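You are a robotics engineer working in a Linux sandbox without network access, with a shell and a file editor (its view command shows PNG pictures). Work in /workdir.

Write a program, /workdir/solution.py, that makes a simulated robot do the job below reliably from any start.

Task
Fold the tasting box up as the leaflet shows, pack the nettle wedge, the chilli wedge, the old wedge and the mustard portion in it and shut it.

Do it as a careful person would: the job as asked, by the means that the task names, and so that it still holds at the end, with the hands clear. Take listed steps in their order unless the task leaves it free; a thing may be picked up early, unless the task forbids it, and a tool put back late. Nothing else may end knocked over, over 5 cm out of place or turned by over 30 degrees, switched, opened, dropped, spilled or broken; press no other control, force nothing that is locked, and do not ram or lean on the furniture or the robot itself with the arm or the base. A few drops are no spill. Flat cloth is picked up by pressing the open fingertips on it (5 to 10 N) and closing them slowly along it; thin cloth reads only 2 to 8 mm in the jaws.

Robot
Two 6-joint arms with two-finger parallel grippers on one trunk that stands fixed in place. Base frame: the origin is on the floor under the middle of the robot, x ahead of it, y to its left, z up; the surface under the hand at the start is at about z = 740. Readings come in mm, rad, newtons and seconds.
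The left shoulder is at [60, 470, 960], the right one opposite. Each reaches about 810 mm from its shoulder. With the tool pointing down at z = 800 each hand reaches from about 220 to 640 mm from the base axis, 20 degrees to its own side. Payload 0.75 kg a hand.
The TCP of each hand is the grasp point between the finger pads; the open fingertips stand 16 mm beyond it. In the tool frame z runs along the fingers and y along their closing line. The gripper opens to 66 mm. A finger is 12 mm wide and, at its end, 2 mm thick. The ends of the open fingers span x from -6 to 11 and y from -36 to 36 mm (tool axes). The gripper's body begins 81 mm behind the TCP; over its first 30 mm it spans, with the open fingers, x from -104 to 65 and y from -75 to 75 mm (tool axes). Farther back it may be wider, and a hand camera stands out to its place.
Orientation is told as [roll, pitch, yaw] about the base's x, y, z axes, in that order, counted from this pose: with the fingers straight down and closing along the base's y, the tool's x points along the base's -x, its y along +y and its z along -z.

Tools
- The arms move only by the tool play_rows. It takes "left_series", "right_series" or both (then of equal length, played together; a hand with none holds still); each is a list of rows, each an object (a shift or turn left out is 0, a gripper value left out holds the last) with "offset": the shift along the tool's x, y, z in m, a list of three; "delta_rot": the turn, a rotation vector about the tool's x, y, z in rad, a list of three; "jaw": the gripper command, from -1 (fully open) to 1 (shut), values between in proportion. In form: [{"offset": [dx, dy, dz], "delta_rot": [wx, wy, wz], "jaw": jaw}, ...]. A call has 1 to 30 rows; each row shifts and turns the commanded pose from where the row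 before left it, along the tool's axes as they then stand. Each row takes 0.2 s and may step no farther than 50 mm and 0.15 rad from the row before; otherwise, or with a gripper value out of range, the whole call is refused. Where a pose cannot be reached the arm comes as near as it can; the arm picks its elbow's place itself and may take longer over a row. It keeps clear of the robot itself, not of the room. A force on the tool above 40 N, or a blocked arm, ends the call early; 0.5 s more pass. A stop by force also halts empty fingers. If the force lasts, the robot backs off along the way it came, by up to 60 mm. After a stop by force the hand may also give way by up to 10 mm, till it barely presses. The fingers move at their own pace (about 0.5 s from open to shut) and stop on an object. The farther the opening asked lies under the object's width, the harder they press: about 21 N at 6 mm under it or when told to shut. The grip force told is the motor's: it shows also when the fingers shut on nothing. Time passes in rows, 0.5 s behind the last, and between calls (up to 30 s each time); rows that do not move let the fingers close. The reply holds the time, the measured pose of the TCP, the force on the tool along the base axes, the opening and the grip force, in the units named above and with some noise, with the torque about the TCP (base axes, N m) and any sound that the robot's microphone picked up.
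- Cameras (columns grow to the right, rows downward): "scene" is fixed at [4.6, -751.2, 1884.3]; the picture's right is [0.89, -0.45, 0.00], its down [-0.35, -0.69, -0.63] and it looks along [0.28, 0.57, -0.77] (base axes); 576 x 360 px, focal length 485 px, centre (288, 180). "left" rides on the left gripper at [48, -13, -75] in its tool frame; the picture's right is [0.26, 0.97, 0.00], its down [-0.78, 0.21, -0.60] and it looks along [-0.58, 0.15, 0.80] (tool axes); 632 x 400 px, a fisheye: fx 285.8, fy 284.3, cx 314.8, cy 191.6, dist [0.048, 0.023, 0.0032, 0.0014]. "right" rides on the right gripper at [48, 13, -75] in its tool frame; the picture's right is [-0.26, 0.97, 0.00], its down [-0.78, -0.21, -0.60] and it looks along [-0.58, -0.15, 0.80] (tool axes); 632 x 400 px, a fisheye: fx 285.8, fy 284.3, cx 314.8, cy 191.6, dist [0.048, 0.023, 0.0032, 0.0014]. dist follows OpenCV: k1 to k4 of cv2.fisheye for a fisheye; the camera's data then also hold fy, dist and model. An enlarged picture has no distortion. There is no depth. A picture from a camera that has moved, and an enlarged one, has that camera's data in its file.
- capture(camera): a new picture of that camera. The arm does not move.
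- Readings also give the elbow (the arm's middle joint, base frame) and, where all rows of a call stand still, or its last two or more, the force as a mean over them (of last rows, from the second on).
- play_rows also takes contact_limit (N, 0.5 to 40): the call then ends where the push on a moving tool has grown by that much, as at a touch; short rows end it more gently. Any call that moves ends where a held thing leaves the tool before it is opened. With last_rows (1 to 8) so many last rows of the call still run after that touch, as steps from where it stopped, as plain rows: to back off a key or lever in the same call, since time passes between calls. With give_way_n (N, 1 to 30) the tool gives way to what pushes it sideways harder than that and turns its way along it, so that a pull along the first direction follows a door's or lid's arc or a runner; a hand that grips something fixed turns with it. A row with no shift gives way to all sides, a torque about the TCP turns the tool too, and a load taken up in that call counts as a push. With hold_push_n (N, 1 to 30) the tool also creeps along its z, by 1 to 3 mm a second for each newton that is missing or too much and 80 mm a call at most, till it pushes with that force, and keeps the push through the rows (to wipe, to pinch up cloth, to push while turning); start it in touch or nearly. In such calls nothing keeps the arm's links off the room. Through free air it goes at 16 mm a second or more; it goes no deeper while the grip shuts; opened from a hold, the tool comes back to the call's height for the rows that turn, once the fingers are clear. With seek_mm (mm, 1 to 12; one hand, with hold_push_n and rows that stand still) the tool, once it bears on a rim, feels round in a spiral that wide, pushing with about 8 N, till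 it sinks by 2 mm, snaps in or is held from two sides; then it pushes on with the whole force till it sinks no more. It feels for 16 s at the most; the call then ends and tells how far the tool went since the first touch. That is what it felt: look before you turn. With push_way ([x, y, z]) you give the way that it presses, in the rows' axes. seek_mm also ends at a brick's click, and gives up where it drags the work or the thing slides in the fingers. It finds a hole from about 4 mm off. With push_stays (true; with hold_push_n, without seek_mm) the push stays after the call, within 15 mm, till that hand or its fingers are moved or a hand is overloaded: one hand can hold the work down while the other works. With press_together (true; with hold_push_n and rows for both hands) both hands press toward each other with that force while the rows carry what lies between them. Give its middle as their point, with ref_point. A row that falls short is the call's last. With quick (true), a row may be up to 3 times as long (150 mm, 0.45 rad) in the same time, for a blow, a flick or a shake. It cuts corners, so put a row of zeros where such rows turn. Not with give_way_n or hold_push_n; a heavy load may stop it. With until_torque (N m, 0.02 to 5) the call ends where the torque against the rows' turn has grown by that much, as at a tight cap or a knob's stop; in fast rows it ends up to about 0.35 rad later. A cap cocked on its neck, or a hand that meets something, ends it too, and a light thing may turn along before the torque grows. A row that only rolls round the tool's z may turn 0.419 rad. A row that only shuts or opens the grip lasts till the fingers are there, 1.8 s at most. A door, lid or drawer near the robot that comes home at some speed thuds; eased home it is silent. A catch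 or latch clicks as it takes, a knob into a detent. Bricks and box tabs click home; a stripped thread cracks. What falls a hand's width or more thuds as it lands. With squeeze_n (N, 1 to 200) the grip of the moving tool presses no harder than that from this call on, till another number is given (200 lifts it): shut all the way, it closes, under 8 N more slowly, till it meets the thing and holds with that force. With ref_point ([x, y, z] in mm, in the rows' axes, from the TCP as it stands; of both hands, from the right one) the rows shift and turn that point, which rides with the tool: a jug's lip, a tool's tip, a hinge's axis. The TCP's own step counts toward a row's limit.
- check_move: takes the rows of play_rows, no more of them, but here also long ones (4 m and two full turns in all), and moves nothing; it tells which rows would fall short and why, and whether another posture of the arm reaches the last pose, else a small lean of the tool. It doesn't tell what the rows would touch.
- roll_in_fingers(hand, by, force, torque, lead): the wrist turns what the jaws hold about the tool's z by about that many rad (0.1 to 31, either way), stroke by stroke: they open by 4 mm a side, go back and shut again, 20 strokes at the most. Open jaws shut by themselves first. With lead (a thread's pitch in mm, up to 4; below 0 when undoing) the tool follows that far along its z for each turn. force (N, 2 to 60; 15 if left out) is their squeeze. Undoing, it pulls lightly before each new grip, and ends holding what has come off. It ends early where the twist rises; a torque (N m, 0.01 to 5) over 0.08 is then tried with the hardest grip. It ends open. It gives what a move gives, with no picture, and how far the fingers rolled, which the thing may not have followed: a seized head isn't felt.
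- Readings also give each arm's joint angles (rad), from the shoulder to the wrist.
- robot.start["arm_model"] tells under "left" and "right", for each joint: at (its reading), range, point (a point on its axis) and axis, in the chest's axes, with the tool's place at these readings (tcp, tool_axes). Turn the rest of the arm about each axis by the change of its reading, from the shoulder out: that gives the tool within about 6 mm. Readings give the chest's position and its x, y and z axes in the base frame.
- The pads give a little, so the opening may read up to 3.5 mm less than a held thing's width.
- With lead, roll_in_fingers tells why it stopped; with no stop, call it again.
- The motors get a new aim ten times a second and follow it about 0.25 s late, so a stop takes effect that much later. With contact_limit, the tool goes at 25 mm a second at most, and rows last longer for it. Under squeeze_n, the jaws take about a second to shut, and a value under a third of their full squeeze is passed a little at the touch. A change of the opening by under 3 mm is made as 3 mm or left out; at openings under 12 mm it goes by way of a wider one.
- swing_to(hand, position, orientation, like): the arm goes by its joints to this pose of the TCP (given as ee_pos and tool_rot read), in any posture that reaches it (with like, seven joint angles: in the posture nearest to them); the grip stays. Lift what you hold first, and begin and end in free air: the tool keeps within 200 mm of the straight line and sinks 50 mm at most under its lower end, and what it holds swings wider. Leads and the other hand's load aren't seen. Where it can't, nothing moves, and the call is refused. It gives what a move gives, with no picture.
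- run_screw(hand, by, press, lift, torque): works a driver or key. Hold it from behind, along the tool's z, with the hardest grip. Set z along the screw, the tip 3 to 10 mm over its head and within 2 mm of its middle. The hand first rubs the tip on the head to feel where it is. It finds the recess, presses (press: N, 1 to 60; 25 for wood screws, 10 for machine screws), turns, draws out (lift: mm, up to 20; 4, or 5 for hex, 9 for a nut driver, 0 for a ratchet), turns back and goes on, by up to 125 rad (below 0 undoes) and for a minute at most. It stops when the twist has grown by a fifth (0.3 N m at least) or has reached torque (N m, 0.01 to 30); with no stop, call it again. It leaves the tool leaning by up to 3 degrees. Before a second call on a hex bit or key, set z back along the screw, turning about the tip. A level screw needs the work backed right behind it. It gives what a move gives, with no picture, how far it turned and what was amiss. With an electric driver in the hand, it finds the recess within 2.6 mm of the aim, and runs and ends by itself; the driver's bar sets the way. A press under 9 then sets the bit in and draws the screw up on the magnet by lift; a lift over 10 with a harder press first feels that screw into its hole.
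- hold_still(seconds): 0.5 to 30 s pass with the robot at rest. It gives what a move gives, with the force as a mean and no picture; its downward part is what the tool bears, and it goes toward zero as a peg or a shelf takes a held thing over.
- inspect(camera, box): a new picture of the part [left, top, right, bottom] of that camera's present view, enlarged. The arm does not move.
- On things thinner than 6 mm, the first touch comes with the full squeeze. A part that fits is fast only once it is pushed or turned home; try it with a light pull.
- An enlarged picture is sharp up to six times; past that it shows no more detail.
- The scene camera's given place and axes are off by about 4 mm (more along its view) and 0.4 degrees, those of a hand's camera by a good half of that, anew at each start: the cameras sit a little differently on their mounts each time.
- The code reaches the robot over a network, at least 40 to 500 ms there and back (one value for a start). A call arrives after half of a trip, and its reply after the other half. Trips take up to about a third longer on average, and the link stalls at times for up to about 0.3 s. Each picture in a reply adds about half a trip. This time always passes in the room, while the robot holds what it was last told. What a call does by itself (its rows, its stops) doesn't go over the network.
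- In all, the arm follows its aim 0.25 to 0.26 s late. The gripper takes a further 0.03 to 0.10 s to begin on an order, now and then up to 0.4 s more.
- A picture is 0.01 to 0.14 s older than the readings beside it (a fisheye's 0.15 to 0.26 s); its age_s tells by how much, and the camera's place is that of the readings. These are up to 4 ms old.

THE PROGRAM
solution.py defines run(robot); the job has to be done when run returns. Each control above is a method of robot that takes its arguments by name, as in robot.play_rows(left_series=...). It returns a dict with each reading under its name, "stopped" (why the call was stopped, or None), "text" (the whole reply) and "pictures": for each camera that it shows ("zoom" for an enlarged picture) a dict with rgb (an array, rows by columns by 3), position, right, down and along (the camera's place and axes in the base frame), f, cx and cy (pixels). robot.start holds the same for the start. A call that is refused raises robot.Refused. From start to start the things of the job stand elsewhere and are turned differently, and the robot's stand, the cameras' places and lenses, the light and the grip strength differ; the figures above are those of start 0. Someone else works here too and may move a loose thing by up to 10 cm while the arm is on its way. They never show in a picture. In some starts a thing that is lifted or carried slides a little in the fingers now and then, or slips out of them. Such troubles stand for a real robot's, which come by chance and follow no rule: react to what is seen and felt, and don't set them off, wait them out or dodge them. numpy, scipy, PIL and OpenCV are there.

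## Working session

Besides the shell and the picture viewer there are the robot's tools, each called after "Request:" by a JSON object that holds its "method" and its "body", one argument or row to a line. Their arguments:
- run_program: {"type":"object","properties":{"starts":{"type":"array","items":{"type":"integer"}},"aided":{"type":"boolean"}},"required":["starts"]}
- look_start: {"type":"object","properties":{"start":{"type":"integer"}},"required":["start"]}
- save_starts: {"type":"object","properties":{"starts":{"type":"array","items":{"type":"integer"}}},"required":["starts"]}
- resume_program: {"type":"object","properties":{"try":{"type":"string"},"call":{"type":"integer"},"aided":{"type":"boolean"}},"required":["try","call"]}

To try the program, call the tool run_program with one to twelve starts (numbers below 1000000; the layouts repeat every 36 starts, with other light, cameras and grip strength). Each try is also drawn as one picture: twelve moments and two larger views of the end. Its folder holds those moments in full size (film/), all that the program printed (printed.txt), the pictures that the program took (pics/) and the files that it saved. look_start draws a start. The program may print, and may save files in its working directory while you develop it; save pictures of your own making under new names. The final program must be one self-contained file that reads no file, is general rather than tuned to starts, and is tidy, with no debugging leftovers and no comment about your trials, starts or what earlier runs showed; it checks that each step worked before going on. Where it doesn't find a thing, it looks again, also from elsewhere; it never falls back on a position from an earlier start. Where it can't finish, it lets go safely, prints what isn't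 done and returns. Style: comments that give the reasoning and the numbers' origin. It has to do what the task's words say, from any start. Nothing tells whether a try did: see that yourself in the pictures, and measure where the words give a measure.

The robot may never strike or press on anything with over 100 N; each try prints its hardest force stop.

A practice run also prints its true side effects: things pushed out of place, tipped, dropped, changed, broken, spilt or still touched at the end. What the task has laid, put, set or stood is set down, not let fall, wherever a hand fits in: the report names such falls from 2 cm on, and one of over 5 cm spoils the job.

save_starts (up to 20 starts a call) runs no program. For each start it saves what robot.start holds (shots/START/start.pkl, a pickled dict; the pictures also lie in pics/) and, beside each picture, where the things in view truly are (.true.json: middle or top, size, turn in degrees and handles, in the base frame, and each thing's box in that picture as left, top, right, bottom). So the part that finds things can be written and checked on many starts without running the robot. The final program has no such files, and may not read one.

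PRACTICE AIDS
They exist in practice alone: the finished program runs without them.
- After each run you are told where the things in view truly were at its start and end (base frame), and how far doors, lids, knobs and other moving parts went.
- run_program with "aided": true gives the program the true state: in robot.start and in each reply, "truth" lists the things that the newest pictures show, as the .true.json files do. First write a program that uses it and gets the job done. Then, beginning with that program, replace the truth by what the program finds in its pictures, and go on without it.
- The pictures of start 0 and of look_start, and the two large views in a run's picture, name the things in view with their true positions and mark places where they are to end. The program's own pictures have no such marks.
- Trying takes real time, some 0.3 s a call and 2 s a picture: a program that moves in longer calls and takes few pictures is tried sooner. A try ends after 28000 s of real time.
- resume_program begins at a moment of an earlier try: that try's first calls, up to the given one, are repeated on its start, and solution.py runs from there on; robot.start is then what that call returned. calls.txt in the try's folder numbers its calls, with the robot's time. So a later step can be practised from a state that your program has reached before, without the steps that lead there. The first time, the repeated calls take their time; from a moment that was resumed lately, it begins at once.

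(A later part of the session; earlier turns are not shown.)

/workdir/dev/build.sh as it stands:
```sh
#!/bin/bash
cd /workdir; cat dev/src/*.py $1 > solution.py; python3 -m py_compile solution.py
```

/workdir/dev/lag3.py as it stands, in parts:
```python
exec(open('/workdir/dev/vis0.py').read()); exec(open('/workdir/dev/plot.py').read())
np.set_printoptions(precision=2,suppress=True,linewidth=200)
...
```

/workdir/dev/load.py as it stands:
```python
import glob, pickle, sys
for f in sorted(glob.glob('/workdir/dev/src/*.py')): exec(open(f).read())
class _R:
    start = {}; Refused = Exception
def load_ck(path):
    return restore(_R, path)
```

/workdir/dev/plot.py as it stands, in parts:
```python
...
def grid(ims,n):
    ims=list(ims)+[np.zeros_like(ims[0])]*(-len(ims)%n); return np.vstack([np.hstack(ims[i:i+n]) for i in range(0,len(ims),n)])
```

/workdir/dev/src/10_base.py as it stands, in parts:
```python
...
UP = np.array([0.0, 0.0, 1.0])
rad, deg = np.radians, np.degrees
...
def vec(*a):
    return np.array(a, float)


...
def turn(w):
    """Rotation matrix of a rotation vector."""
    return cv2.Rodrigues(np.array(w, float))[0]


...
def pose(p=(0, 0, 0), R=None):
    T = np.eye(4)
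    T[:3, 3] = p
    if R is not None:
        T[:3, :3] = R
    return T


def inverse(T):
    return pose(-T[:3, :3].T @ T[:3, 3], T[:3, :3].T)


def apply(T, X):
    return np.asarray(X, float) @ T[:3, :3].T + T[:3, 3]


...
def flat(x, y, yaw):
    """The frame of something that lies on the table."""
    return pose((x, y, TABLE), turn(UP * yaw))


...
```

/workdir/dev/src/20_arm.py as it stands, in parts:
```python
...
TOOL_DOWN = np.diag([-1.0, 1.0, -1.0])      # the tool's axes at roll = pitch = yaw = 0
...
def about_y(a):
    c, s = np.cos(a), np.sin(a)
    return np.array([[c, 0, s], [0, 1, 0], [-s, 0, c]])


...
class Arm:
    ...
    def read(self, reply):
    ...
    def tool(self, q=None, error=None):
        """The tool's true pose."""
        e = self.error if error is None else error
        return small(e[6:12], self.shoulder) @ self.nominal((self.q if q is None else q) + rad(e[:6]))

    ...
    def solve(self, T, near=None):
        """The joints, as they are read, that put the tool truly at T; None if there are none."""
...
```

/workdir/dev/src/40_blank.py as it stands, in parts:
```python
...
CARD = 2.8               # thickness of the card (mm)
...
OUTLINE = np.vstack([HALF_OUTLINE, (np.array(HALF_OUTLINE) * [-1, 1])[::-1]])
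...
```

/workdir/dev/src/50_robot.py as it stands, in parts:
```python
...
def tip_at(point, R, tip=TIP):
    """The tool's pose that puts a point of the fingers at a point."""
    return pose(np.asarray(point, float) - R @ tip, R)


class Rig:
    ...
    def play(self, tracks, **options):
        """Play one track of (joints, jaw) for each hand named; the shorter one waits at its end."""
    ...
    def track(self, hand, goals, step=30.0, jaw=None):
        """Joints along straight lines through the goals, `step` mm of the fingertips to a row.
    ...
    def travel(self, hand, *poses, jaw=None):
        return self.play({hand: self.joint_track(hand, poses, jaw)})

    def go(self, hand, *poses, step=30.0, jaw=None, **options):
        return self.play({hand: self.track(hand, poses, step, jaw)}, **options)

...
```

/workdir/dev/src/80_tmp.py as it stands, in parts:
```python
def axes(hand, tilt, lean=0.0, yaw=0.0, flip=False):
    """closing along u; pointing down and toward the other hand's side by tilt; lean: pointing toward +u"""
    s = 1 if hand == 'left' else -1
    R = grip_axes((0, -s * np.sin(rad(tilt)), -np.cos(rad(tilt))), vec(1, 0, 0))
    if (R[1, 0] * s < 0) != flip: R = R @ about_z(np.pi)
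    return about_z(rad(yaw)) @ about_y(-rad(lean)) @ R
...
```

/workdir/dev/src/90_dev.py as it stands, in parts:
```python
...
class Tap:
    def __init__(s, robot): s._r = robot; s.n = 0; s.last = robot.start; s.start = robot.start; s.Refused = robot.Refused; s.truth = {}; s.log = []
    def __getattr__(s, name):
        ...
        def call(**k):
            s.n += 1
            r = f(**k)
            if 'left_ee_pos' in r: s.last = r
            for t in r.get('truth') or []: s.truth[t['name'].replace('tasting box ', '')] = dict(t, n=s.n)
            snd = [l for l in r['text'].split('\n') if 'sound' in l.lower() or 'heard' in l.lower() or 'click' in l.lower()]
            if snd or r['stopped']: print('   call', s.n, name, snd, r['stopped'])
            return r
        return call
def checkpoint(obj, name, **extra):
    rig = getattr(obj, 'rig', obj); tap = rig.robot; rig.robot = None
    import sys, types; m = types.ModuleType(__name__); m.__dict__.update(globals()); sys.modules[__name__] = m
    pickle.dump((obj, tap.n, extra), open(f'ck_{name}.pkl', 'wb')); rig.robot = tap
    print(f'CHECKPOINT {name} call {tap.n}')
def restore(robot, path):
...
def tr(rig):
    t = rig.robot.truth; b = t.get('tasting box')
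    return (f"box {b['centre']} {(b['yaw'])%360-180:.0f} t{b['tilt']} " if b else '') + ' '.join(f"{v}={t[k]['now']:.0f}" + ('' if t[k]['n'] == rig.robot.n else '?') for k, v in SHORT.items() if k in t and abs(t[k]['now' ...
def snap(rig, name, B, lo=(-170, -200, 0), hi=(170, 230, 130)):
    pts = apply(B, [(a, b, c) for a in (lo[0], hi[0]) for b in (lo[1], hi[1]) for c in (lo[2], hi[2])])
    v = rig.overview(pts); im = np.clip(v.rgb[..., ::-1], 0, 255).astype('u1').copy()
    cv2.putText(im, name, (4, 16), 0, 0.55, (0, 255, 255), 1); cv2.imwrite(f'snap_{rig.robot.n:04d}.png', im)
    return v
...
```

```bash
cd /workdir; tail -12 runs/030_start33/calls.txt | cut -c1-600; cat runs/030_start33/printed.txt | head -20
```

```text
65 83.4 s inspect
66 83.7 s inspect
67 87.4 s play_rows
68 88.8 s play_rows
69 90.9 s play_rows
70 92.3 s play_rows
71 93.2 s play_rows
72 94.0 s play_rows
73 95.1 s play_rows
74 96.0 s play_rows
75 96.1 s inspect
76 98.5 s play_rows
===== 15 56
above in [83.9 68.9 12.8] out [145.9  68.5   8.3] w 62.1 g 0.1 F [-0.8  1.8  1.9] box [382.0, 36.0, 741.0] -1 t0 
press in [85.4 69.   3.7] out [146.7  68.9   0. ] w 61.4 g 0.0 F [-1.   0.3 16.1] box [382.0, 36.0, 741.0] -1 t0 
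squeeze in [90.3 69.1  3.1] out [145.9  69.1   0.3] w 55.7 g 1.0 F [ 9.7 -8.1 10.2] box [382.0, 36.0, 742.0] -1 t0 
rot3 in [89.9 69.4  2.9] out [144.9  69.8   2.5] w 55.0 g 0.1 F [ 9.  -6.9 10.2] box [381.0, 36.0, 742.0] -1 t0 
rot6 in [89.8 69.4  3.1] out [144.9  69.8   5.3] w 55.2 g 0.1 F [ 8.7 -5.5 10.2] box [381.0, 36.0, 742.0] -1 t0 
rot10 in [89.5 69.5  3.4] out [144.1  70.    9.5] w 55.0 g 0.0 F [ 7.7 -6.3 10. ] box [381.0, 36.0, 742.0] -1 t0 
rot15 in [89.6 69.7  3.3] out [143.3  70.1  14.1] w 54.7 g 0.0 F [ 7.6 -6.4  9.7] box [381.0, 36.0, 742.0] -1 t0 
Traceback (most recent call last):
  File "solution.py", line 731, in run
    rig.go('left', (at(a - 3.5, CARD, 59), 66, -press * UP), (at(a - 3.5, CARD, 59), 66, 0 * UP), at(a - 3.5, 50, 66), step=15); show('free')
    ~~~~~~^^^^^^^^^^^^^^^^^^^^^^^^^^^^^^^^^^^^^^^^^^^^^^^^^^^^^^^^^^^^^^^^^^^^^^^^^^^^^^^^^^^^^^^^^^^^^^^^^^^^^^^^^^^^^^^^^^^^^
  File "solution.py", line 537, in go
    return self.play({hand: self.track(hand, poses, step, jaw)}, **options)
           ~~~~~~~~~^^^^^^^^^^^^^^^^^^^^^^^^^^^^^^^^^^^^^^^^^^^^^^^^^^^^^^^
  File "solution.py", line 494, in play
```

View /workdir/runs/030_start33/film.png

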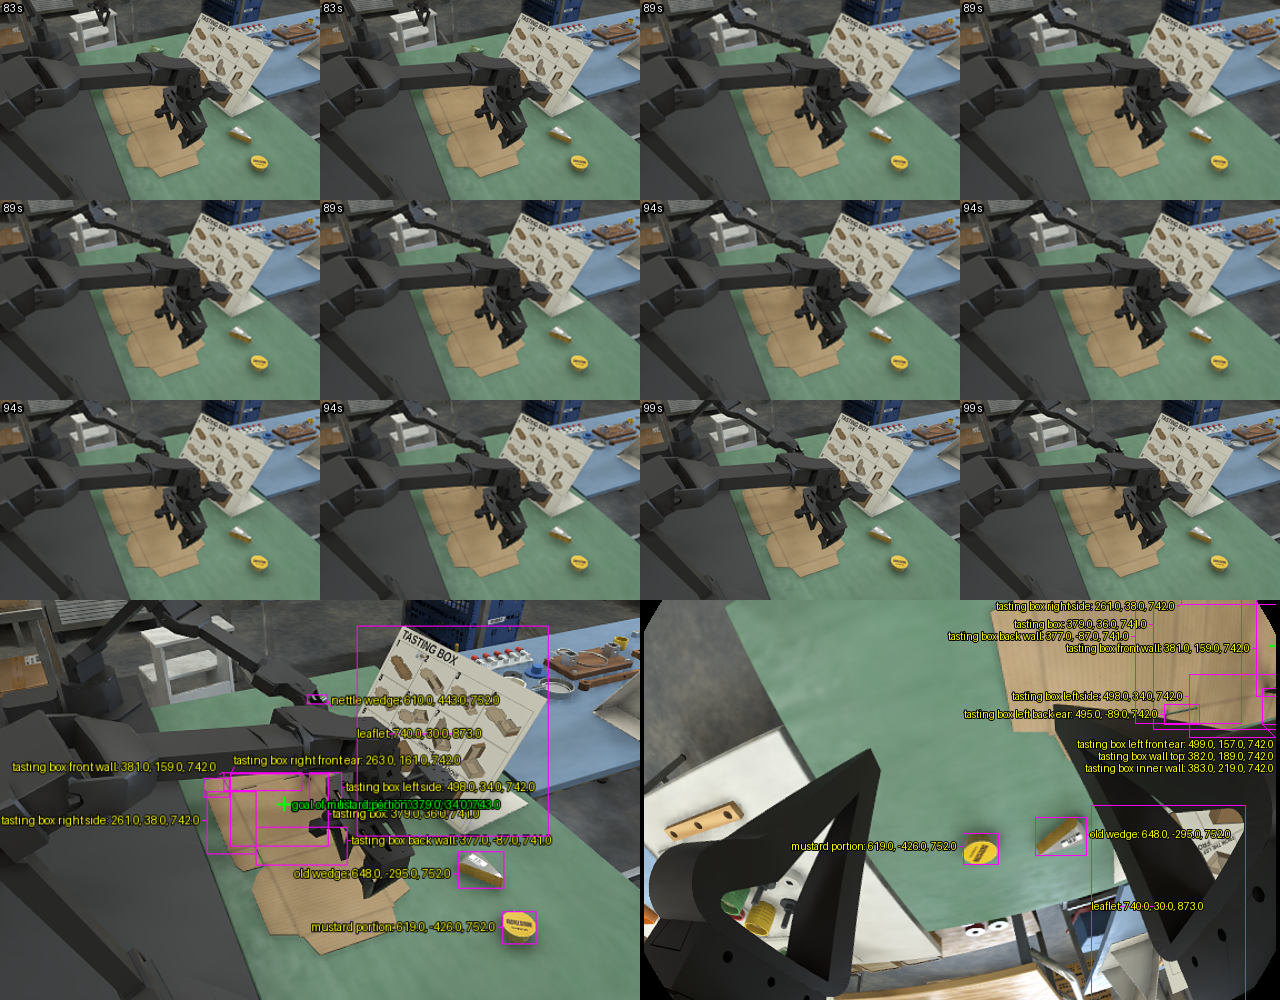

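```bash
cd /workdir; cat > dev/t1.py <<'EOF'
exec(open('/workdir/dev/load.py').read())
rig, ex = load_ck('/workdir/runs/008_start33/ck_cal.pkl'); B = ex['B']
L = rig.arms['left']
print(L.error, rig.arms['right'].error)
for flip in (False, True):
  for lam in (-4, 5, 11.5, 20, 30):
    R = axes('left', 0, lam, flip=flip)
    T = B @ tip_at((86, 70, 3), R, vec(3, -np.sign(R[0, 1]) * 30, 16))
    q = L.solve(T); print(flip, lam, None if q is None else deg(q))
import pickle
s = pickle.load(open('shots/33/start.pkl','rb'))
for j in s['arm_model']['left']['joints'] if 'joints' in s['arm_model']['left'] else s['arm_model']['left']: print(j)
EOF
python3 dev/t1.py
```

```text
[ 0.8 -0.2  0.3 -2.6  0.3  1.3  2.2  4.5  0.7 -0.1  0.   0.2  0.1  2.2 -3.  -0.2 -0.1 -0. ] [-0.8 -0.1 -0.2  4.2 -0.7 -2.1 -0.8 -1.5 -0.7  0.2  0.  -0.2 -0.6 -0.3  3.6  0.  -0.2 -0.2]
False -4 [-40.4  64.7  40.7   0.1  77.4  51.1]
False 5 [-42.6  56.6  56.1   6.3  63.1  46.8]
False 11.5 [-44.3  52.5  64.6  12.1  54.4  41.7]
False 20 [-46.6  48.5  73.6  22.5  44.7  31.7]
False 30 [-49.6  45.6  82.2  40.4  36.7  13.7]
True -4 [ -39.9   63.4   43.3    0.2   76.1 -128.4]
True 5 [ -42.1   55.7   58.     6.3   62.1 -132.8]
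True 11.5 [ -43.8   51.6   66.2   12.1   53.5 -138. ]
True 20 [ -46.1   47.7   75.1   22.6   43.8 -148.1]
True 30 [ -49.1   44.9   83.6   40.9   35.9 -166.6]
at
range
point
axis
slides
tcp
tool_axes
```

```bash
cd /workdir; python3 - <<'EOF'
import re
p='dev/src/90_dev.py'; s=open(p).read()
s=s.replace("""            if snd or r['stopped']: print('   call', s.n, name, snd, r['stopped'])""","""            if snd or r['stopped']: print('   call', s.n, name, snd, r['stopped'])
            if 'out of reach' in r['text']: print('   call', s.n, [l for l in r['text'].split('\\n') if 'truth' not in l and 'joint' not in l][:12], {a: b for a, b in k.items()} if s.verbose else '')""").replace("s.log = []","s.log = []; s.verbose = False")
open(p,'w').write(s)
EOF
cat > dev/exp/e10.py <<'EOF'
def run(robot):
    rig, ex = restore(robot, '/workdir/runs/008_start33/ck_cal.pkl'); B = ex['B']; RB = B[:3, :3]
    L = rig.arms['left']; H = rig.arms['right']; rig.robot.verbose = True
    rig.travel('right', tip_at((250, -560, 960), TOOL_DOWN))
    v0 = 70
    def at(lam, z, w, u=85.0):
        R = axes('left', 0, lam)
        inner = vec(3, -np.sign(R[0, 1]) * w / 2, 16)
        return B @ tip_at((u, v0, z), R, inner)
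    def show(tag):
        T = inverse(B) @ L.tool(); s = np.sign(T[0, 1])
        print(tag, 'in', apply(T, (3, -s * L.width / 2, 16)), 'out', apply(T, (3, s * L.width / 2, 16)), 'w', L.width, 'g', rig.robot.last['left_grasp_force'], 'F', L.force, tr(rig))
    for press, sq in ((20, 10), (24, 15), (28, 21)):
        print('=====', press, sq)
        rig.travel('left', at(-2.2, 50, 62), jaw=62); rig.go('left', at(-2.2, 14, 62), step=15); show('above')
        rig.go('left', at(-2.2, 4.3, 62), (at(-2.2, CARD, 62), 62, -press * UP), (at(-2.2, CARD, 62), 62, -press * UP), step=5); show('press')
        rig.go('left', *[(at(-2.2, CARD, 58), 0, -press * UP)] * 6, squeeze_n=sq); show('squeeze')
        try:
            for a in (3, 6, 10, 15, 20, 25, 30, 35):
                rig.go('left', (at(a - 2.2, CARD, 58), 0, -press * UP), step=5); show(f'rot{a}')
                if rig.robot.truth['left side']['now'] < a - 10: break
        except Trouble as e: print(e)
        snap(rig, 'top', B)
        try: rig.go('left', (at(a - 3.5, CARD, 59), 66, -press * UP), (at(a - 3.5, CARD, 59), 66, 0 * UP), at(a - 3.5, 50, 66), step=15, squeeze_n=200)
        except Trouble as e: print(e)
        show('free')
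        if rig.robot.truth['left side']['now'] > 5: break
    checkpoint(rig, 'side', B=B)
EOF
dev/build.sh dev/exp/e10.py
```

```text
(no output)
```

Request:
{"method": "resume_program", "body": {
  "try": "008_start33",
  "call": 66,
  "aided": true
}}

```text
start 33: the program ran to its end; ended at 105 s after 13 calls; force stops 0; side effects: none; picture: runs/031_start33/film.png
truly, at the start (base frame, mm): tasting box middle [382.0, 36.0, 741.0], turned 179.0 degrees; nettle wedge middle [610.0, 443.0, 752.0], turned -72.0 degrees; tasting box inside top [381.0, 34.0, 743.0], turned 179.0 degrees; chilli wedge middle [277.0, 322.0, 752.0], turned -84.0 degrees; old wedge middle [648.0, -295.0, 752.0], turned 108.0 degrees; mustard portion middle [619.0, -426.0, 752.0], turned 146.0 degrees; tasting box wall top middle [385.0, 189.0, 741.0], turned to -0.0 degrees (shut 90.0, open 0.0); tasting box inner wall middle [386.0, 218.0, 741.0], turned to -0.0 degrees (shut 90.0, open 0.0); tasting box front wall middle [385.0, 159.0, 741.0], turned to -0.0 degrees (shut 90.0, open 0.0); tasting box right front ear middle [267.0, 161.0, 741.0], turned to -0.0 degrees (shut 90.0, open 0.0); tasting box left front ear middle [503.0, 156.0, 741.0], turned to -0.0 degrees (shut 90.0, open 0.0); tasting box right side middle [263.0, 39.0, 741.0], turned to 0.0 degrees (shut 90.0, open 0.0); tasting box left side middle [500.0, 33.0, 741.0], turned to 0.0 degrees (shut 90.0, open 0.0); tasting box right back ear middle [261.0, -84.0, 741.0], turned to 0.0 degrees (shut 90.0, open 0.0); tasting box back wall middle [378.0, -87.0, 741.0], turned to -0.0 degrees (shut 90.0, open 0.0); tasting box right lid wing middle [268.0, -206.0, 741.0], turned to 0.0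 degrees (shut 90.0, open 0.0)
truly, at the end (base frame, mm): tasting box middle [380.0, 37.0, 742.0], turned 179.0 degrees; nettle wedge middle [610.0, 443.0, 752.0], turned -72.0 degrees; tasting box inside top [380.0, 35.0, 743.0], turned 179.0 degrees; chilli wedge middle [277.0, 322.0, 752.0], turned -84.0 degrees; old wedge middle [648.0, -295.0, 752.0], turned 108.0 degrees; mustard portion middle [619.0, -426.0, 752.0], turned 146.0 degrees; tasting box left front ear middle [500.0, 158.0, 744.0], turned to 0.0 degrees (shut 90.0, open 0.0); tasting box left side middle [498.0, 35.0, 744.0], turned to 5.8 degrees (shut 90.0, open 0.0); tasting box front wall middle [382.0, 160.0, 742.0], turned to 0.0 degrees (shut 90.0, open 0.0); tasting box wall top middle [382.0, 190.0, 742.0], turned to -0.0 degrees (shut 90.0, open 0.0); tasting box inner wall middle [383.0, 219.0, 742.0], turned to -0.0 degrees (shut 90.0, open 0.0); tasting box left back ear middle [497.0, -87.0, 744.0], turned to 0.0 degrees (shut 90.0, open 0.0); tasting box back wall middle [379.0, -87.0, 741.0], turned to -0.0 degrees (shut 90.0, open 0.0); leaflet middle [740.0, 30.0, 873.0], turned -82.0 degrees; tasting box right front ear middle [264.0, 161.0, 742.0], turned to 0.0 degrees (shut 90.0, open 0.0); tasting box right side middle [262.0, 38.0, 742.0], turned to 0.0 degrees (shut 90.0, open 0.0)
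truly, parts that move: tasting box wall top turns from 90 (shut) to 0 (open) degrees: -0 at the start, -0 to -0 on the way, -0 at the end; tasting box inner wall turns from 90 (shut) to 0 (open) degrees: -0 at the start, -0 to -0 on the way, -0 at the end; tasting box front wall turns from 90 (shut) to 0 (open) degrees: -0 at the start, -0 to -0 on the way, 0 at the end; tasting box right front ear turns from 90 (shut) to 0 (open) degrees: -0 at the start, -0 to -0 on the way, 0 at the end; tasting box left front ear turns from 90 (shut) to 0 (open) degrees: -0 at the start, -0 to -0 on the way, 0 at the end; tasting box right side turns from 90 (shut) to 0 (open) degrees: 0 at the start, 0 to 0 on the way, 0 at the end; tasting box left side turns from 90 (shut) to 0 (open) degrees: 0 at the start, 0 to 22.8 on the way, 5.8 at the end; tasting box right back ear turns from 90 (shut) to 0 (open) degrees: 0 at the start, 0 to 0 on the way, 0 at the end
===== 20 10
above in [84.4 69.7 14.1] out [146.4  69.6  11.5] w 62.1 g 0.2 F [-0.6  0.9  2.9] box [382.0, 36.0, 741.0] -1 t0 
press in [84.3 69.7  2.9] out [146.2  69.7   0.4] w 61.9 g 0.0 F [ 8.5 -5.2 20.7] box [382.0, 36.0, 742.0] -1 t0 
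squeeze in [84.5 69.8  2.9] out [144.2  69.7   0.4] w 59.8 g 9.1 F [ 9.1 -6.3 13.4] box [381.0, 36.0, 742.0] -1 t0 
rot3 in [84.2 70.   3. ] out [144.   70.1   3.4] w 59.8 g 8.8 F [ 9.5 -6.2 13.3] box [381.0, 36.0, 741.0] -1 t0 fS=3
rot6 in [83.9 69.9  3. ] out [143.6  70.    6.6] w 59.8 g 8.2 F [ 8.3 -5.3 13. ] box [381.0, 36.0, 741.0] -1 t0 fS=7
rot10 in [83.8 70.1  3.4] out [142.6  70.4  11.1] w 59.3 g 9.6 F [ 7.9 -4.8 13.9] box [381.0, 36.0, 741.0] -1 t0 fS=12
rot15 in [83.9 70.2  3.4] out [141.6  70.5  16.2] w 59.1 g 8.8 F [ 6.1 -5.2 13.1] box [381.0, 36.0, 741.0] -1 t0 fS=17
rot20 in [83.8 70.3  3.4] out [139.5  70.6  20.9] w 58.4 g 9.8 F [ 4.4 -3.1 13.2] box [381.0, 36.0, 741.0] -1 t0 fS=23
rot25 in [86.7 70.6  3.5] out [120.4  70.4  17.1] w 36.3 g 0.1 F [ 0.2 -1.8 15.1] box [383.0, 36.0, 742.0] -1 t0 fS=6
free in [85.7 69.4 50.4] out [146.6  69.1  74.5] w 65.5 g 0.1 F [ 0.5 -0.7 -2.8] box [380.0, 37.0, 742.0] -1 t0 fS=6
CHECKPOINT side call 79
```

```bash
cd /workdir; cat $(ls -d runs/* | tail -1)/printed.txt | cut -c1-900
```

```text
===== 20 10
above in [84.4 69.7 14.1] out [146.4  69.6  11.5] w 62.1 g 0.2 F [-0.6  0.9  2.9] box [382.0, 36.0, 741.0] -1 t0 
press in [84.3 69.7  2.9] out [146.2  69.7   0.4] w 61.9 g 0.0 F [ 8.5 -5.2 20.7] box [382.0, 36.0, 742.0] -1 t0 
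squeeze in [84.5 69.8  2.9] out [144.2  69.7   0.4] w 59.8 g 9.1 F [ 9.1 -6.3 13.4] box [381.0, 36.0, 742.0] -1 t0 
rot3 in [84.2 70.   3. ] out [144.   70.1   3.4] w 59.8 g 8.8 F [ 9.5 -6.2 13.3] box [381.0, 36.0, 741.0] -1 t0 fS=3
rot6 in [83.9 69.9  3. ] out [143.6  70.    6.6] w 59.8 g 8.2 F [ 8.3 -5.3 13. ] box [381.0, 36.0, 741.0] -1 t0 fS=7
rot10 in [83.8 70.1  3.4] out [142.6  70.4  11.1] w 59.3 g 9.6 F [ 7.9 -4.8 13.9] box [381.0, 36.0, 741.0] -1 t0 fS=12
rot15 in [83.9 70.2  3.4] out [141.6  70.5  16.2] w 59.1 g 8.8 F [ 6.1 -5.2 13.1] box [381.0, 36.0, 741.0] -1 t0 fS=17
rot20 in [83.8 70.3  3.4] out [139.5  70.6  20.9] w 58.4 g 9.8 F [ 4.4 -3.1 13.2] box [381.0, 36.0, 741.0] -1 t0 fS=23
rot25 in [86.7 70.6  3.5] out [120.4  70.4  17.1] w 36.3 g 0.1 F [ 0.2 -1.8 15.1] box [383.0, 36.0, 742.0] -1 t0 fS=6
free in [85.7 69.4 50.4] out [146.6  69.1  74.5] w 65.5 g 0.1 F [ 0.5 -0.7 -2.8] box [380.0, 37.0, 742.0] -1 t0 fS=6
CHECKPOINT side call 79
```

```bash
cd /workdir
cat dev/top.py | head -40; cat dev/plot.py | head -40; ls shots/0 shots/0/pics
```

```text
import json,numpy as np,cv2,pickle,sys
out=[]
for s in [0,1,2,5,6,7,11,12,15,19,22,23]:
    d=pickle.load(open(f'shots/{s}/start.pkl','rb')); c=d['pictures']['scene']; k=0.36
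    Y,X=np.meshgrid(np.arange(800,-800,-1/k),np.arange(1100,100,-1/k))
    P=np.stack([X,Y,741+0*X],-1)-c['position']
    z=P@c['along']; x=P@c['right']/z*c['f']+c['cx']; y=P@c['down']/z*c['f']+c['cy']
    im=cv2.remap(c['rgb'][...,::-1].copy(),x.astype('f4'),y.astype('f4'),cv2.INTER_LINEAR)
    for xx in range(200,1100,100): cv2.line(im,(0,int((1100-xx)*k)),(im.shape[1],int((1100-xx)*k)),(0,255,255) if xx==500 else (200,200,200),1)
    for yy in range(-600,800,200): cv2.line(im,(int((800-yy)*k),0),(int((800-yy)*k),im.shape[0]),(0,255,255) if yy==0 else (200,200,200),1)
    cv2.putText(im,str(s),(5,25),0,0.9,(0,0,255),2); out.append(im)
cv2.imwrite('dev/v.png',np.vstack([np.hstack(out[i*3:i*3+3]) for i in range(4)]))
import numpy as np,cv2
def scat(sets,title='',W=290,H=220,line=False):
    im=np.full((H,W,3),255,np.uint8); xs=np.concatenate([np.asarray(s[0],float) for s in sets]); ys=np.concatenate([np.asarray(s[1],float) for s in sets])
    x0,x1,y0,y1=xs.min(),xs.max()+1e-9,ys.min(),ys.max()+1e-9
    f=lambda x,y:(int(35+(x-x0)/(x1-x0)*(W-45)),int(H-20-(y-y0)/(y1-y0)*(H-40)))
    if x0<0<x1: cv2.line(im,f(0,y0),f(0,y1),(200,200,200))
    if y0<0<y1: cv2.line(im,f(x0,0),f(x1,0),(200,200,200))
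    for s,c in zip(sets,[(255,0,0),(0,0,255),(0,160,0),(0,0,0),(200,0,200),(0,170,220)]*9):
        pts=[f(x,y) for x,y in zip(*s)]
        for q in pts: cv2.circle(im,q,2,c,-1)
        if line: cv2.polylines(im,[np.array(pts)],False,c)
    for t,q in [('%.3g'%y1,(0,24)),('%.3g'%y0,(0,H-20)),('%.3g'%x0,(30,H-4)),('%.3g'%x1,(W-45,H-4)),(title,(60,12))]: cv2.putText(im,t,q,0,0.4,(0,0,0),1)
    cv2.rectangle(im,(0,0),(W-1,H-1),(150,150,150)); return im
def grid(ims,n):
    ims=list(ims)+[np.zeros_like(ims[0])]*(-len(ims)%n); return np.vstack([np.hstack(ims[i:i+n]) for i in range(0,len(ims),n)])
shots/0:
pics
start.pkl

shots/0/pics:
000_left.json
000_left.png
000_left.true.json
000_right.json
000_right.png
000_right.true.json
000_scene.json
000_scene.png
000_scene.true.json
```

```bash
cd /workdir; cat > dev/t2.py <<'EOF'
exec(open('/workdir/dev/load.py').read())
exec(open('/workdir/dev/plot.py').read())
import json
out=[]
for s in range(36):
    d=pickle.load(open(f'shots/{s}/start.pkl','rb')); c=d['pictures']['scene']; k=0.2
    things={}
    for cam in ('scene','left','right'):
        for t in json.load(open(f'shots/{s}/pics/000_{cam}.true.json'))['things']: things[t['name']]=t
    Y,X=np.meshgrid(np.arange(650,-650,-1/k),np.arange(950,130,-1/k))
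    P=np.stack([X,Y,741+0*X],-1)-c['position']
    z=P@c['along']; x=P@c['right']/z*c['f']+c['cx']; y=P@c['down']/z*c['f']+c['cy']
    im=cv2.remap(c['rgb'][...,::-1].copy(),x.astype('f4'),y.astype('f4'),cv2.INTER_LINEAR)
    O=OUTLINE+(400,30); cv2.polylines(im,[np.stack([(650-O[:,1])*k,(950-O[:,0])*k],1).astype(np.int32)],True,(255,0,255))
    cv2.putText(im,str(s),(5,18),0,0.6,(0,0,255),2); out.append(im)
    b=things.get('tasting box'); l=things.get('leaflet')
    print(s, b and (b['centre'][:2], round(b['yaw']%360-180)), 'leaf', l and (l['centre'][:2], l['yaw']), *[(n[:3], [int(a) for a in things[n]['centre'][:2]]) for n in things if 'wedge' in n or 'mustard portion'==n], 'cam', np.round(c['position']))
cv2.imwrite('dev/v.png',grid(out,6))
EOF
python3 dev/t2.py
```

```text
0 ([350.0, 127.0], 16) leaf None ('net', [540, 332]) ('chi', [288, 472]) ('old', [564, -279]) ('mus', [281, -340]) cam [   5. -751. 1884.]
1 ([382.0, -10.0], -35) leaf None ('net', [583, 299]) ('chi', [424, 317]) ('old', [571, -379]) ('mus', [407, -346]) cam [ 185. -894. 1852.]
2 ([448.0, 90.0], 11) leaf None ('net', [455, 498]) ('chi', [593, 379]) ('old', [676, -387]) ('mus', [359, -387]) cam [ 128. -934. 1856.]
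3 ([448.0, 100.0], 3) leaf None ('net', [562, 390]) ('chi', [410, 439]) ('old', [377, -422]) ('mus', [697, -453]) cam [ 266.  884. 1958.]
4 ([367.0, 132.0], 3) leaf None ('net', [566, 489]) ('chi', [397, 421]) ('old', [619, -325]) ('mus', [343, -352]) cam [ -62.  750. 2001.]
5 ([403.0, 104.0], -19) leaf None ('net', [531, 407]) ('chi', [425, 424]) ('old', [579, -427]) ('mus', [431, -330]) cam [ 202. -789. 1482.]
6 ([422.0, -38.0], -34) leaf None ('net', [486, 273]) ('chi', [300, 385]) ('old', [345, -456]) ('mus', [485, -396]) cam [ 215.  760. 1478.]
7 ([471.0, 109.0], -9) leaf None ('net', [667, 384]) ('chi', [451, 410]) ('old', [529, -438]) ('mus', [418, -361]) cam [ 272. -784. 1445.]
8 ([422.0, 58.0], -4) leaf None ('net', [663, 301]) ('chi', [471, 360]) ('old', [567, -344]) ('mus', [404, -506]) cam [ 221.  779. 1382.]
9 ([411.0, 51.0], 23) leaf None ('net', [592, 401]) ('chi', [604, 296]) ('old', [444, -470]) ('mus', [340, -370]) cam [ 120.  553. 1638.]
10 ([435.0, 76.0], 9) leaf None ('net', [483, 387]) ('chi', [387, 391]) ('old', [611, -428]) ('mus', [367, -367]) cam [ 233. -757. 1553.]
11 ([437.0, 174.0], 1) leaf None ('net', [508, 486]) ('chi', [360, 481]) ('old', [640, -240]) ('mus', [326, -333]) cam [-259. 1421. 1821.]
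12 ([476.0, 30.0], 4) leaf None ('net', [631, 374]) ('chi', [477, 384]) ('old', [637, -422]) ('mus', [459, -405]) cam [ 360. -793. 1497.]
13 ([413.0, 60.0], 2) leaf None ('net', [641, 305]) ('chi', [595, 455]) ('old', [450, -440]) ('mus', [578, -346]) cam [ -165. -1189.  2008.]
14 ([412.0, -4.0], -1) leaf None ('net', [637, 342]) ('chi', [366, 346]) ('old', [591, -335]) ('mus', [565, -430]) cam [ 234. -808. 1419.]
15 ([462.0, 97.0], -30) leaf None ('net', [606, 357]) ('chi', [437, 357]) ('old', [628, -344]) ('mus', [424, -311]) cam [-107. -930. 1580.]
16 ([460.0, 68.0], -9) leaf None ('net', [553, 407]) ('chi', [323, 316]) ('old', [634, -353]) ('mus', [409, -389]) cam [ 293.  622. 1676.]
17 ([441.0, 60.0], -24) leaf None ('net', [576, 305]) ('chi', [359, 374]) ('old', [469, -383]) ('mus', [621, -387]) cam [ 194.  810. 1367.]
18 ([395.0, 40.0], 10) leaf None ('net', [517, 313]) ('chi', [385, 392]) ('old', [648, -414]) ('mus', [492, -418]) cam [ 287.  799. 1467.]
19 ([412.0, -79.0], 3) leaf None ('net', [682, 226]) ('chi', [482, 326]) ('old', [643, -499]) ('mus', [409, -524]) cam [ 265.  720. 1446.]
20 ([452.0, 59.0], 5) leaf None ('net', [487, 437]) ('chi', [728, 390]) ('old', [590, -376]) ('mus', [294, -316]) cam [ 317. -788. 1474.]
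21 ([406.0, 74.0], -27) leaf None ('net', [477, 370]) ('chi', [322, 412]) ('old', [557, -402]) ('mus', [464, -352]) cam [ 163. -684. 1551.]
22 ([475.0, -7.0], 16) leaf None ('net', [528, 422]) ('chi', [402, 361]) ('old', [619, -557]) ('mus', [504, -433]) cam [ 161.  848. 1917.]
23 ([357.0, 64.0], 11) leaf None ('net', [540, 306]) ('chi', [485, 514]) ('old', [548, -404]) ('mus', [634, -253]) cam [ 193. -790. 1431.]
24 ([418.0, 20.0], -16) leaf None ('net', [374, 329]) ('chi', [559, 446]) ('old', [553, -306]) ('mus', [423, -426]) cam [-325.  918. 1541.]
25 ([408.0, 78.0], -29) leaf None ('net', [624, 346]) ('chi', [331, 430]) ('old', [455, -441]) ('mus', [441, -308]) cam [ -208. -1074.  2162.]
26 ([459.0, 93.0], -1) leaf None ('net', [409, 360]) ('chi', [619, 441]) ('old', [666, -356]) ('mus', [378, -384]) cam [  67.  613. 1637.]
27 ([442.0, 58.0], 8) leaf None ('net', [473, 410]) ('chi', [343, 433]) ('old', [393, -406]) ('mus', [315, -362]) cam [   11. -1092.  1559.]
28 ([442.0, 73.0], -15) leaf None ('net', [547, 342]) ('chi', [399, 474]) ('old', [571, -259]) ('mus', [597, -462]) cam [  189. -1125.  1622.]
29 ([384.0, 142.0], 11) leaf None ('net', [661, 315]) ('chi', [322, 460]) ('old', [563, -494]) ('mus', [290, -351]) cam [ 206.  882. 1419.]
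30 ([405.0, -7.0], 20) leaf None ('net', [514, 293]) ('chi', [323, 368]) ('old', [503, -454]) ('mus', [337, -445]) cam [ 217. -585. 1703.]
31 ([422.0, 140.0], 2) leaf None ('net', [572, 450]) ('chi', [445, 492]) ('old', [317, -275]) ('mus', [363, -468]) cam [ 266.  852. 1448.]
32 ([384.0, 145.0], -18) leaf None ('net', [560, 416]) ('chi', [331, 406]) ('old', [394, -336]) ('mus', [546, -282]) cam [-326. 1345. 1704.]
33 ([382.0, 36.0], -1) leaf None ('net', [610, 443]) ('chi', [277, 322]) ('old', [648, -295]) ('mus', [619, -426]) cam [ 101. -816. 1473.]
34 ([477.0, 76.0], -9) leaf None ('net', [554, 429]) ('chi', [437, 359]) ('old', [643, -465]) ('mus', [536, -506]) cam [ 316.  932. 1836.]
35 ([431.0, 54.0], -32) leaf None ('net', [637, 322]) ('chi', [415, 367]) ('old', [514, -415]) ('mus', [311, -373]) cam [  23. -751. 1415.]
```

View /workdir/dev/v.png

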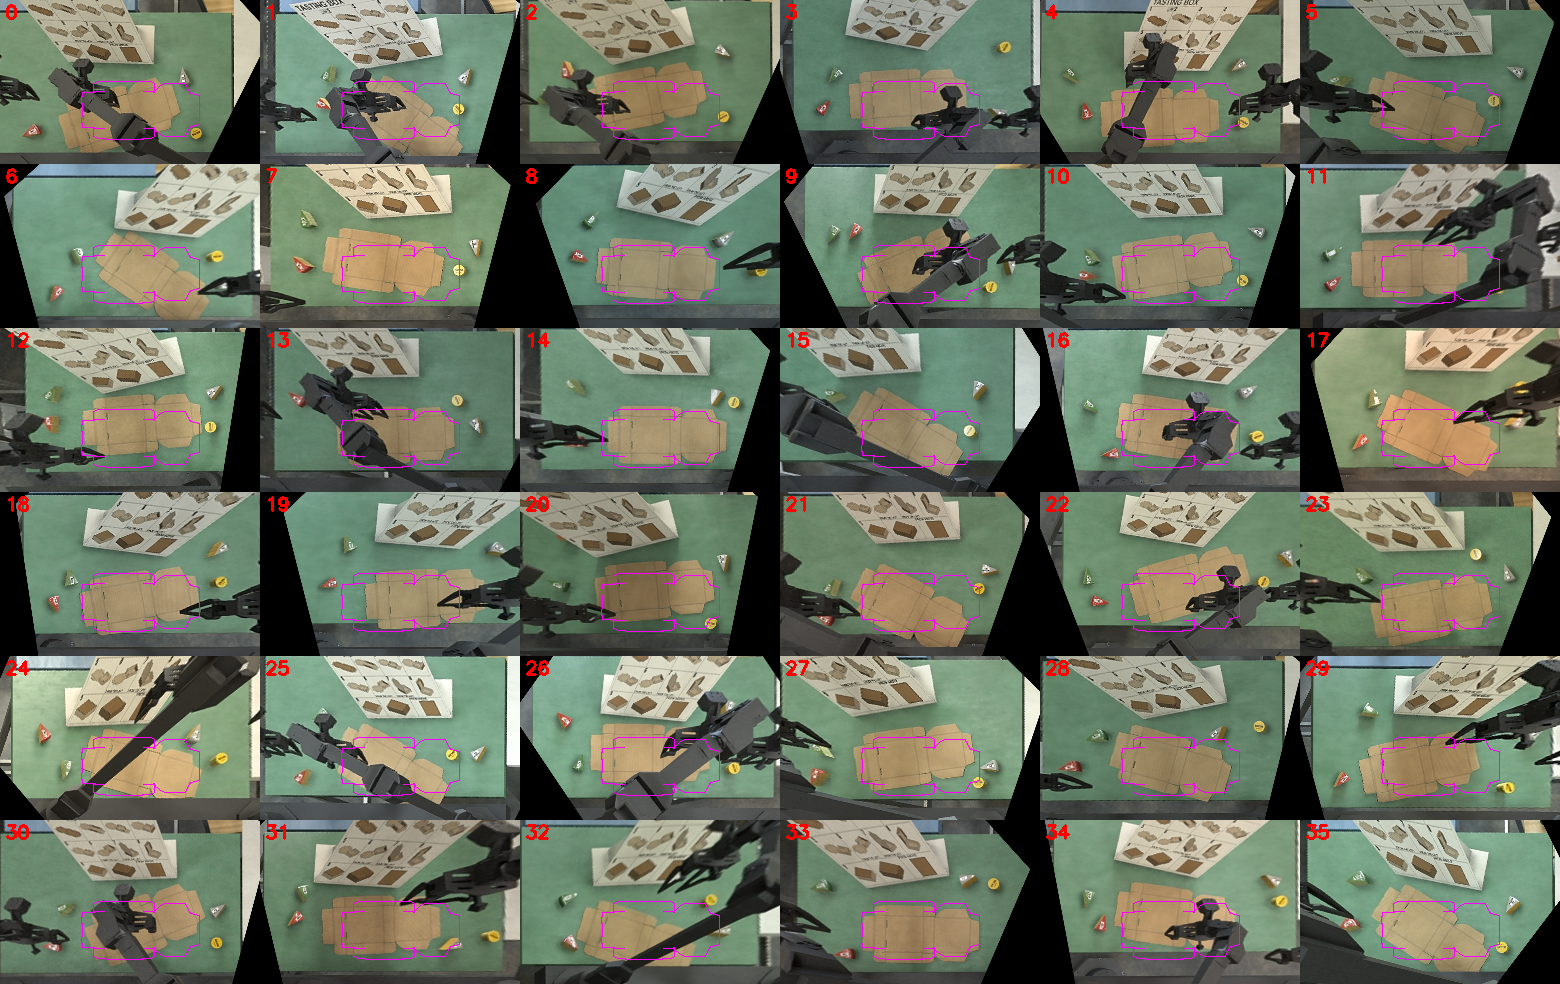

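```bash
cd /workdir; cat > dev/src/80_tmp.py <<'EOF'


def crease(origin, out):
    """The frame of a crease: x points out along its panel when flat, y along it, z up."""
    out = vec(*out)
    return pose(origin, np.stack([out, np.cross(UP, out), UP], 1))
def held(F, lean, tilt, toward, mount):
    """closing along F's x; body leaning toward -x by lean, and toward `toward` by tilt; big mount on that side if mount>0"""
    s = np.sign(F[:3, 1] @ toward)
    x = vec(0, -s * mount, 0)
    return F[:3, :3] @ about_y(-rad(lean)) @ turn(vec(-s * rad(tilt), 0, 0)) @ np.stack([x, np.cross(-UP, x), -UP], 1)
def finger(R, jaw=0, toward=UP):
    """lowest corner of the finger on the side `toward`"""
    return vec(3 - 7 * np.clip(R[2, 0] * 20, -1, 1), np.sign(R[:, 1] @ toward) * jaw / 2, 16)
def put(F, p, R, jaw=0, which=1):
    return tip_at(apply(F, p), R, finger(R, jaw, which * F[:3, 0]))
def against(rig, hand, goals, step, press):
    other = 'left' if hand == 'right' else 'right'; o = rig.arms[other]
    tk = rig.track(hand, goals, step)
    return rig.play({hand: tk, other: [(o.aim, None, -press * UP - p * (1, 1, 0)) for _, _, p in tk]})
def truthB(rig):
    b = rig.robot.truth['tasting box']; return flat(b['centre'][0], b['centre'][1], rad(b['yaw'] - 180))
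def showf(rig, hand, F, tag):
    a = rig.arms[hand]; T = inverse(F) @ a.tool(); R = T[:3, :3]; X = vec(1, 0, 0)
    print(tag, 'in', apply(T, finger(R, a.width, -X)), 'out', apply(T, finger(R, a.width, X)), 'w', a.width, 'g', rig.robot.last[hand + '_grasp_force'], 'F', F[:3, :3].T @ a.force, tr(rig))
EOF
cat > dev/exp/e11.py <<'EOF'
def straddle(rig, hand, F, length, tilt, mount, press=26, sq=16, top=36):
    own = vec(0, rig.arms[hand].side, 0)
    at = lambda lean, z, w: put(F, (length + 2.5 - 62, 0, z), held(F, lean, tilt, own, mount), w, -1)
    rig.travel(hand, at(-2.2, 90, 62), jaw=62); rig.go(hand, at(-2.2, 14, 62), step=20); showf(rig, hand, F, 'above')
    rig.go(hand, at(-2.2, 4.3, 62), *[(at(-2.2, CARD, 62), 62, -press * UP)] * 2, step=5); showf(rig, hand, F, 'press')
    rig.go(hand, *[(at(-2.2, CARD, 59), 0, -press * UP)] * 6, squeeze_n=sq); showf(rig, hand, F, 'squeeze')
    for a in range(6, top + 1, 6):
        rig.go(hand, (at(a - 5.2, CARD, 59), 0, -press * UP), (at(a - 2.2, CARD, 59), 0, -press * UP), step=5); showf(rig, hand, F, f'rot{a}')
        if rig.arms[hand].width < 50: break
    rig.go(hand, *[(at(a - 2.2, CARD, 62), 66, -press * UP)] * 3, (at(a - 2.2, CARD, 62), 66, 0 * UP), at(a - 2.2, 60, 66), step=15, squeeze_n=200); showf(rig, hand, F, 'free')
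    rig.go(hand, at(0, 110, 66))
def run(robot):
    rig, ex = restore(robot, '/workdir/runs/008_start33/ck_cal.pkl'); B = ex['B']; RB = B[:3, :3]
    rig.travel('right', tip_at((250, -560, 960), TOOL_DOWN))
    straddle(rig, 'left', B @ crease((91.5, 60, 0), (1, 0, 0)), 53.5, 20, -1)
    straddle(rig, 'left', B @ crease((-91.5, 60, 0), (-1, 0, 0)), 53.5, 0, -1)
    snap(rig, 'lifted', B)
    checkpoint(rig, 'side', B=B)
EOF
dev/build.sh dev/exp/e11.py
```

```text
(no output)
```

Request:
{"method": "resume_program", "body": {
  "try": "008_start33",
  "call": 66,
  "aided": true
}}

```text
start 33: the program crashed; ended at 108 s after 11 calls; force stops 0; side effects: wj box right side is still touched; picture: runs/032_start33/film.png
truly, at the start (base frame, mm): tasting box middle [382.0, 36.0, 741.0], turned 179.0 degrees; nettle wedge middle [610.0, 443.0, 752.0], turned -72.0 degrees; tasting box inside top [381.0, 34.0, 743.0], turned 179.0 degrees; chilli wedge middle [277.0, 322.0, 752.0], turned -84.0 degrees; old wedge middle [648.0, -295.0, 752.0], turned 108.0 degrees; mustard portion middle [619.0, -426.0, 752.0], turned 146.0 degrees; tasting box wall top middle [385.0, 189.0, 741.0], turned to -0.0 degrees (shut 90.0, open 0.0); tasting box inner wall middle [386.0, 218.0, 741.0], turned to -0.0 degrees (shut 90.0, open 0.0); tasting box front wall middle [385.0, 159.0, 741.0], turned to -0.0 degrees (shut 90.0, open 0.0); tasting box right front ear middle [267.0, 161.0, 741.0], turned to -0.0 degrees (shut 90.0, open 0.0); tasting box left front ear middle [503.0, 156.0, 741.0], turned to -0.0 degrees (shut 90.0, open 0.0); tasting box right side middle [263.0, 39.0, 741.0], turned to 0.0 degrees (shut 90.0, open 0.0); tasting box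 left side middle [500.0, 33.0, 741.0], turned to 0.0 degrees (shut 90.0, open 0.0); tasting box right back ear middle [261.0, -84.0, 741.0], turned to 0.0 degrees (shut 90.0, open 0.0); tasting box back wall middle [378.0, -87.0, 741.0], turned to -0.0 degrees (shut 90.0, open 0.0); tasting box right lid wing middle [268.0, -206.0, 741.0], turned to 0.0 degrees (shut 90.0, open 0.0)
truly, at the end (base frame, mm): tasting box middle [373.0, 35.0, 742.0], turned -180.0 degrees; nettle wedge middle [610.0, 443.0, 752.0], turned -72.0 degrees; tasting box inside top [373.0, 33.0, 743.0], turned -180.0 degrees; chilli wedge middle [277.0, 322.0, 752.0], turned -84.0 degrees; old wedge middle [648.0, -295.0, 752.0], turned 108.0 degrees; mustard portion middle [619.0, -426.0, 752.0], turned 146.0 degrees; tasting box right side middle [255.0, 35.0, 741.0], turned to -0.1 degrees (shut 90.0, open 0.0); tasting box right front ear middle [255.0, 157.0, 742.0], turned to 0.5 degrees (shut 90.0, open 0.0); tasting box front wall middle [373.0, 158.0, 742.0], turned to 0.0 degrees (shut 90.0, open 0.0); tasting box wall top middle [373.0, 188.0, 742.0], turned to -0.0 degrees (shut 90.0, open 0.0); tasting box inner wall middle [373.0, 217.0, 742.0], turned to -0.0 degrees (shut 90.0, open 0.0); tasting box right back ear middle [256.0, -88.0, 742.0], turned to 0.0 degrees (shut 90.0, open 0.0); tasting box back wall middle [374.0, -88.0, 742.0], turned to -0.0 degrees (shut 90.0, open 0.0); tasting box left side middle [492.0, 35.0, 742.0], turned to 0.0 degrees (shut 90.0, open 0.0); tasting box left front ear middle [491.0, 158.0, 742.0], turned to 0.4 degrees (shut 90.0, open 0.0); tasting box left back ear middle [492.0, -87.0, 742.0], turned to 0.0 degrees (shut 90.0, open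 0.0)
truly, parts that move: tasting box wall top turns from 90 (shut) to 0 (open) degrees: -0 at the start, -0 to -0 on the way, -0 at the end; tasting box inner wall turns from 90 (shut) to 0 (open) degrees: -0 at the start, -0 to -0 on the way, -0 at the end; tasting box front wall turns from 90 (shut) to 0 (open) degrees: -0 at the start, -0 to -0 on the way, 0 at the end; tasting box right front ear turns from 90 (shut) to 0 (open) degrees: -0 at the start, -0 to 0.5 on the way, 0.5 at the end; tasting box left front ear turns from 90 (shut) to 0 (open) degrees: -0 at the start, -0 to 0.4 on the way, 0.4 at the end; tasting box right side turns from 90 (shut) to 0 (open) degrees: 0 at the start, -0.1 to 0 on the way, -0.1 at the end; tasting box left side turns from 90 (shut) to 0 (open) degrees: 0 at the start, 0 to 5.3 on the way, 0 at the end; tasting box right back ear turns from 90 (shut) to 0 (open) degrees: 0 at the start, 0 to 0 on the way, 0 at the end
above in [-8.1 -0.4 13.7] out [53.9 -0.7 11.2] w 62.1 g 0.1 F [-2.4  2.   1.8] box [382.0, 36.0, 741.0] -1 t0 
press in [-8.1  0.2  2.2] out [54.  -0.2 -0.3] w 62.1 g 0.0 F [ 9.  -6.2 31.5] box [382.0, 36.0, 741.0] -2 t0 
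squeeze in [-4.2  2.   2.7] out [50.3  2.   1. ] w 54.5 g 11.9 F [ 5.4 -2.9 16.7] box [380.0, 36.0, 742.0] -1 t0 
rot6 in [-1.2  4.   2.7] out [47.5  4.   5.8] w 48.8 g 16.3 F [ 8.1 -4.7 17.1] box [378.0, 37.0, 742.0] 0 t0 fS=5
free in [-4.   2.3 59.8] out [61.6  2.4 64.3] w 65.8 g 0.0 F [ 0.3 -0.5 -3.5] box [373.0, 35.0, 742.0] 0 t0 
above in [-6.7  0.1 14.3] out [55.2  0.4 11.8] w 61.9 g 0.0 F [-0.8  1.4  1.6] box [373.0, 35.0, 742.0] 0 t0 
   call 77 ['time_s: 107.8', 'left_ee_pos: [264.9, 91.0, 759.4]', 'left_tool_rot: [0.067, 0.005, -1.616]', 'left_wrist_force: [2.7, -1.5, 22.6]', 'left_moment: [0.23, 0.79, -0.11]', 'left_gripper_width: 61.4', 'left_grasp_force: 0.1', 'left_elbow: [158.1, 275.9, 1175.1]', "left hand out of reach, approached as far as the arm can: row 8 (row 8: the arm would meet the robot's body; short by 7.0 mm and 0.017 rad)", 'right_ee_pos: [244.2, -566.1, 975.2]', 'right_tool_rot: [-0.066, 0.047, -0.005]', 'right_wrist_force: [1.9, -0.1, -0.2]'] 
Traceback (most recent call last):
  File "solution.py", line 722, in run
    straddle(rig, 'left', B @ crease((-91.5, 60, 0), (-1, 0, 0)), 53.5, 0, -1)
    ~~~~~~~~^^^^^^^^^^^^^^^^^^^^^^^^^^^^^^^^^^^^^^^^^^^^^^^^^^^^^^^^^^^^^^^^^^
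  File "solution.py", line 711, in straddle
    rig.go(hand, at(-2.2, 4.3, 62), *[(at(-2.2, CARD, 62), 62, -press * UP)] * 2, step=5); showf(rig, hand, F, 'press')
    ~~~~~~^^^^^^^^^^^^^^^^^^^^^^^^^^^^^^^^^^^^^^^^^^^^^^^^^^^^^^^^^^^^^^^^^^^^^^^^^^^^^^^
  File "solution.py", line 537, in go
    return self.play({hand: self.track(hand, poses, step, jaw)}, **options)
           ~~~~~~~~~^^^^^^^^^^^^^^^^^^^^^^^^^^^^^^^^^^^^^^^^^^^^^^^^^^^^^^^
  File "solution.py", line 494, in play
    raise Trouble("a move was stopped: " + str(reply["stopped"] or short))
<run_path>.Trouble: a move was stopped: ["row 8 (row 8: the arm would meet the robot's body; short by 7.0 mm and 0.017 rad)"]
```

```bash
cd /workdir; cat > dev/exp/e12.py <<'EOF'
def run(robot):
    rig, ex = restore(robot, '/workdir/runs/008_start33/ck_cal.pkl'); B = ex['B']; RB = B[:3, :3]
    rig.travel('right', tip_at((250, -560, 960), TOOL_DOWN))
    F = B @ crease((0, 60, 0), (1, 0, 0)); hand = 'left'; press = 20
    for tilt, mount in ((0, -1), (5, -1), (10, -1), (20, -1), (30, -1), (38, -1), (10, 1), (30, 1)):
        R = held(F, 0, tilt, vec(0, 1, 0), mount)
        at = lambda z: put(F, (0, 0, z), R)
        rig.travel(hand, at(70), jaw=60); rig.go(hand, at(14), step=20)
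        rig.go(hand, at(4.3), *[(at(CARD), 60, -press * UP)] * 2, step=5)
        out = []
        for sq in (3, 5, 7, 9, 11, 13, 16):
            rig.go(hand, *[(at(CARD), 0, -press * UP)] * 6, squeeze_n=sq); out.append((sq, rig.robot.last['left_grasp_force'], rig.arms[hand].width))
            if rig.arms[hand].width < 40: break
        print(tilt, mount, rig.arms[hand].force, out)
        rig.go(hand, (at(CARD), 0, 0 * UP), at(70), squeeze_n=200)
EOF
dev/build.sh dev/exp/e12.py
```

```text
(no output)
```

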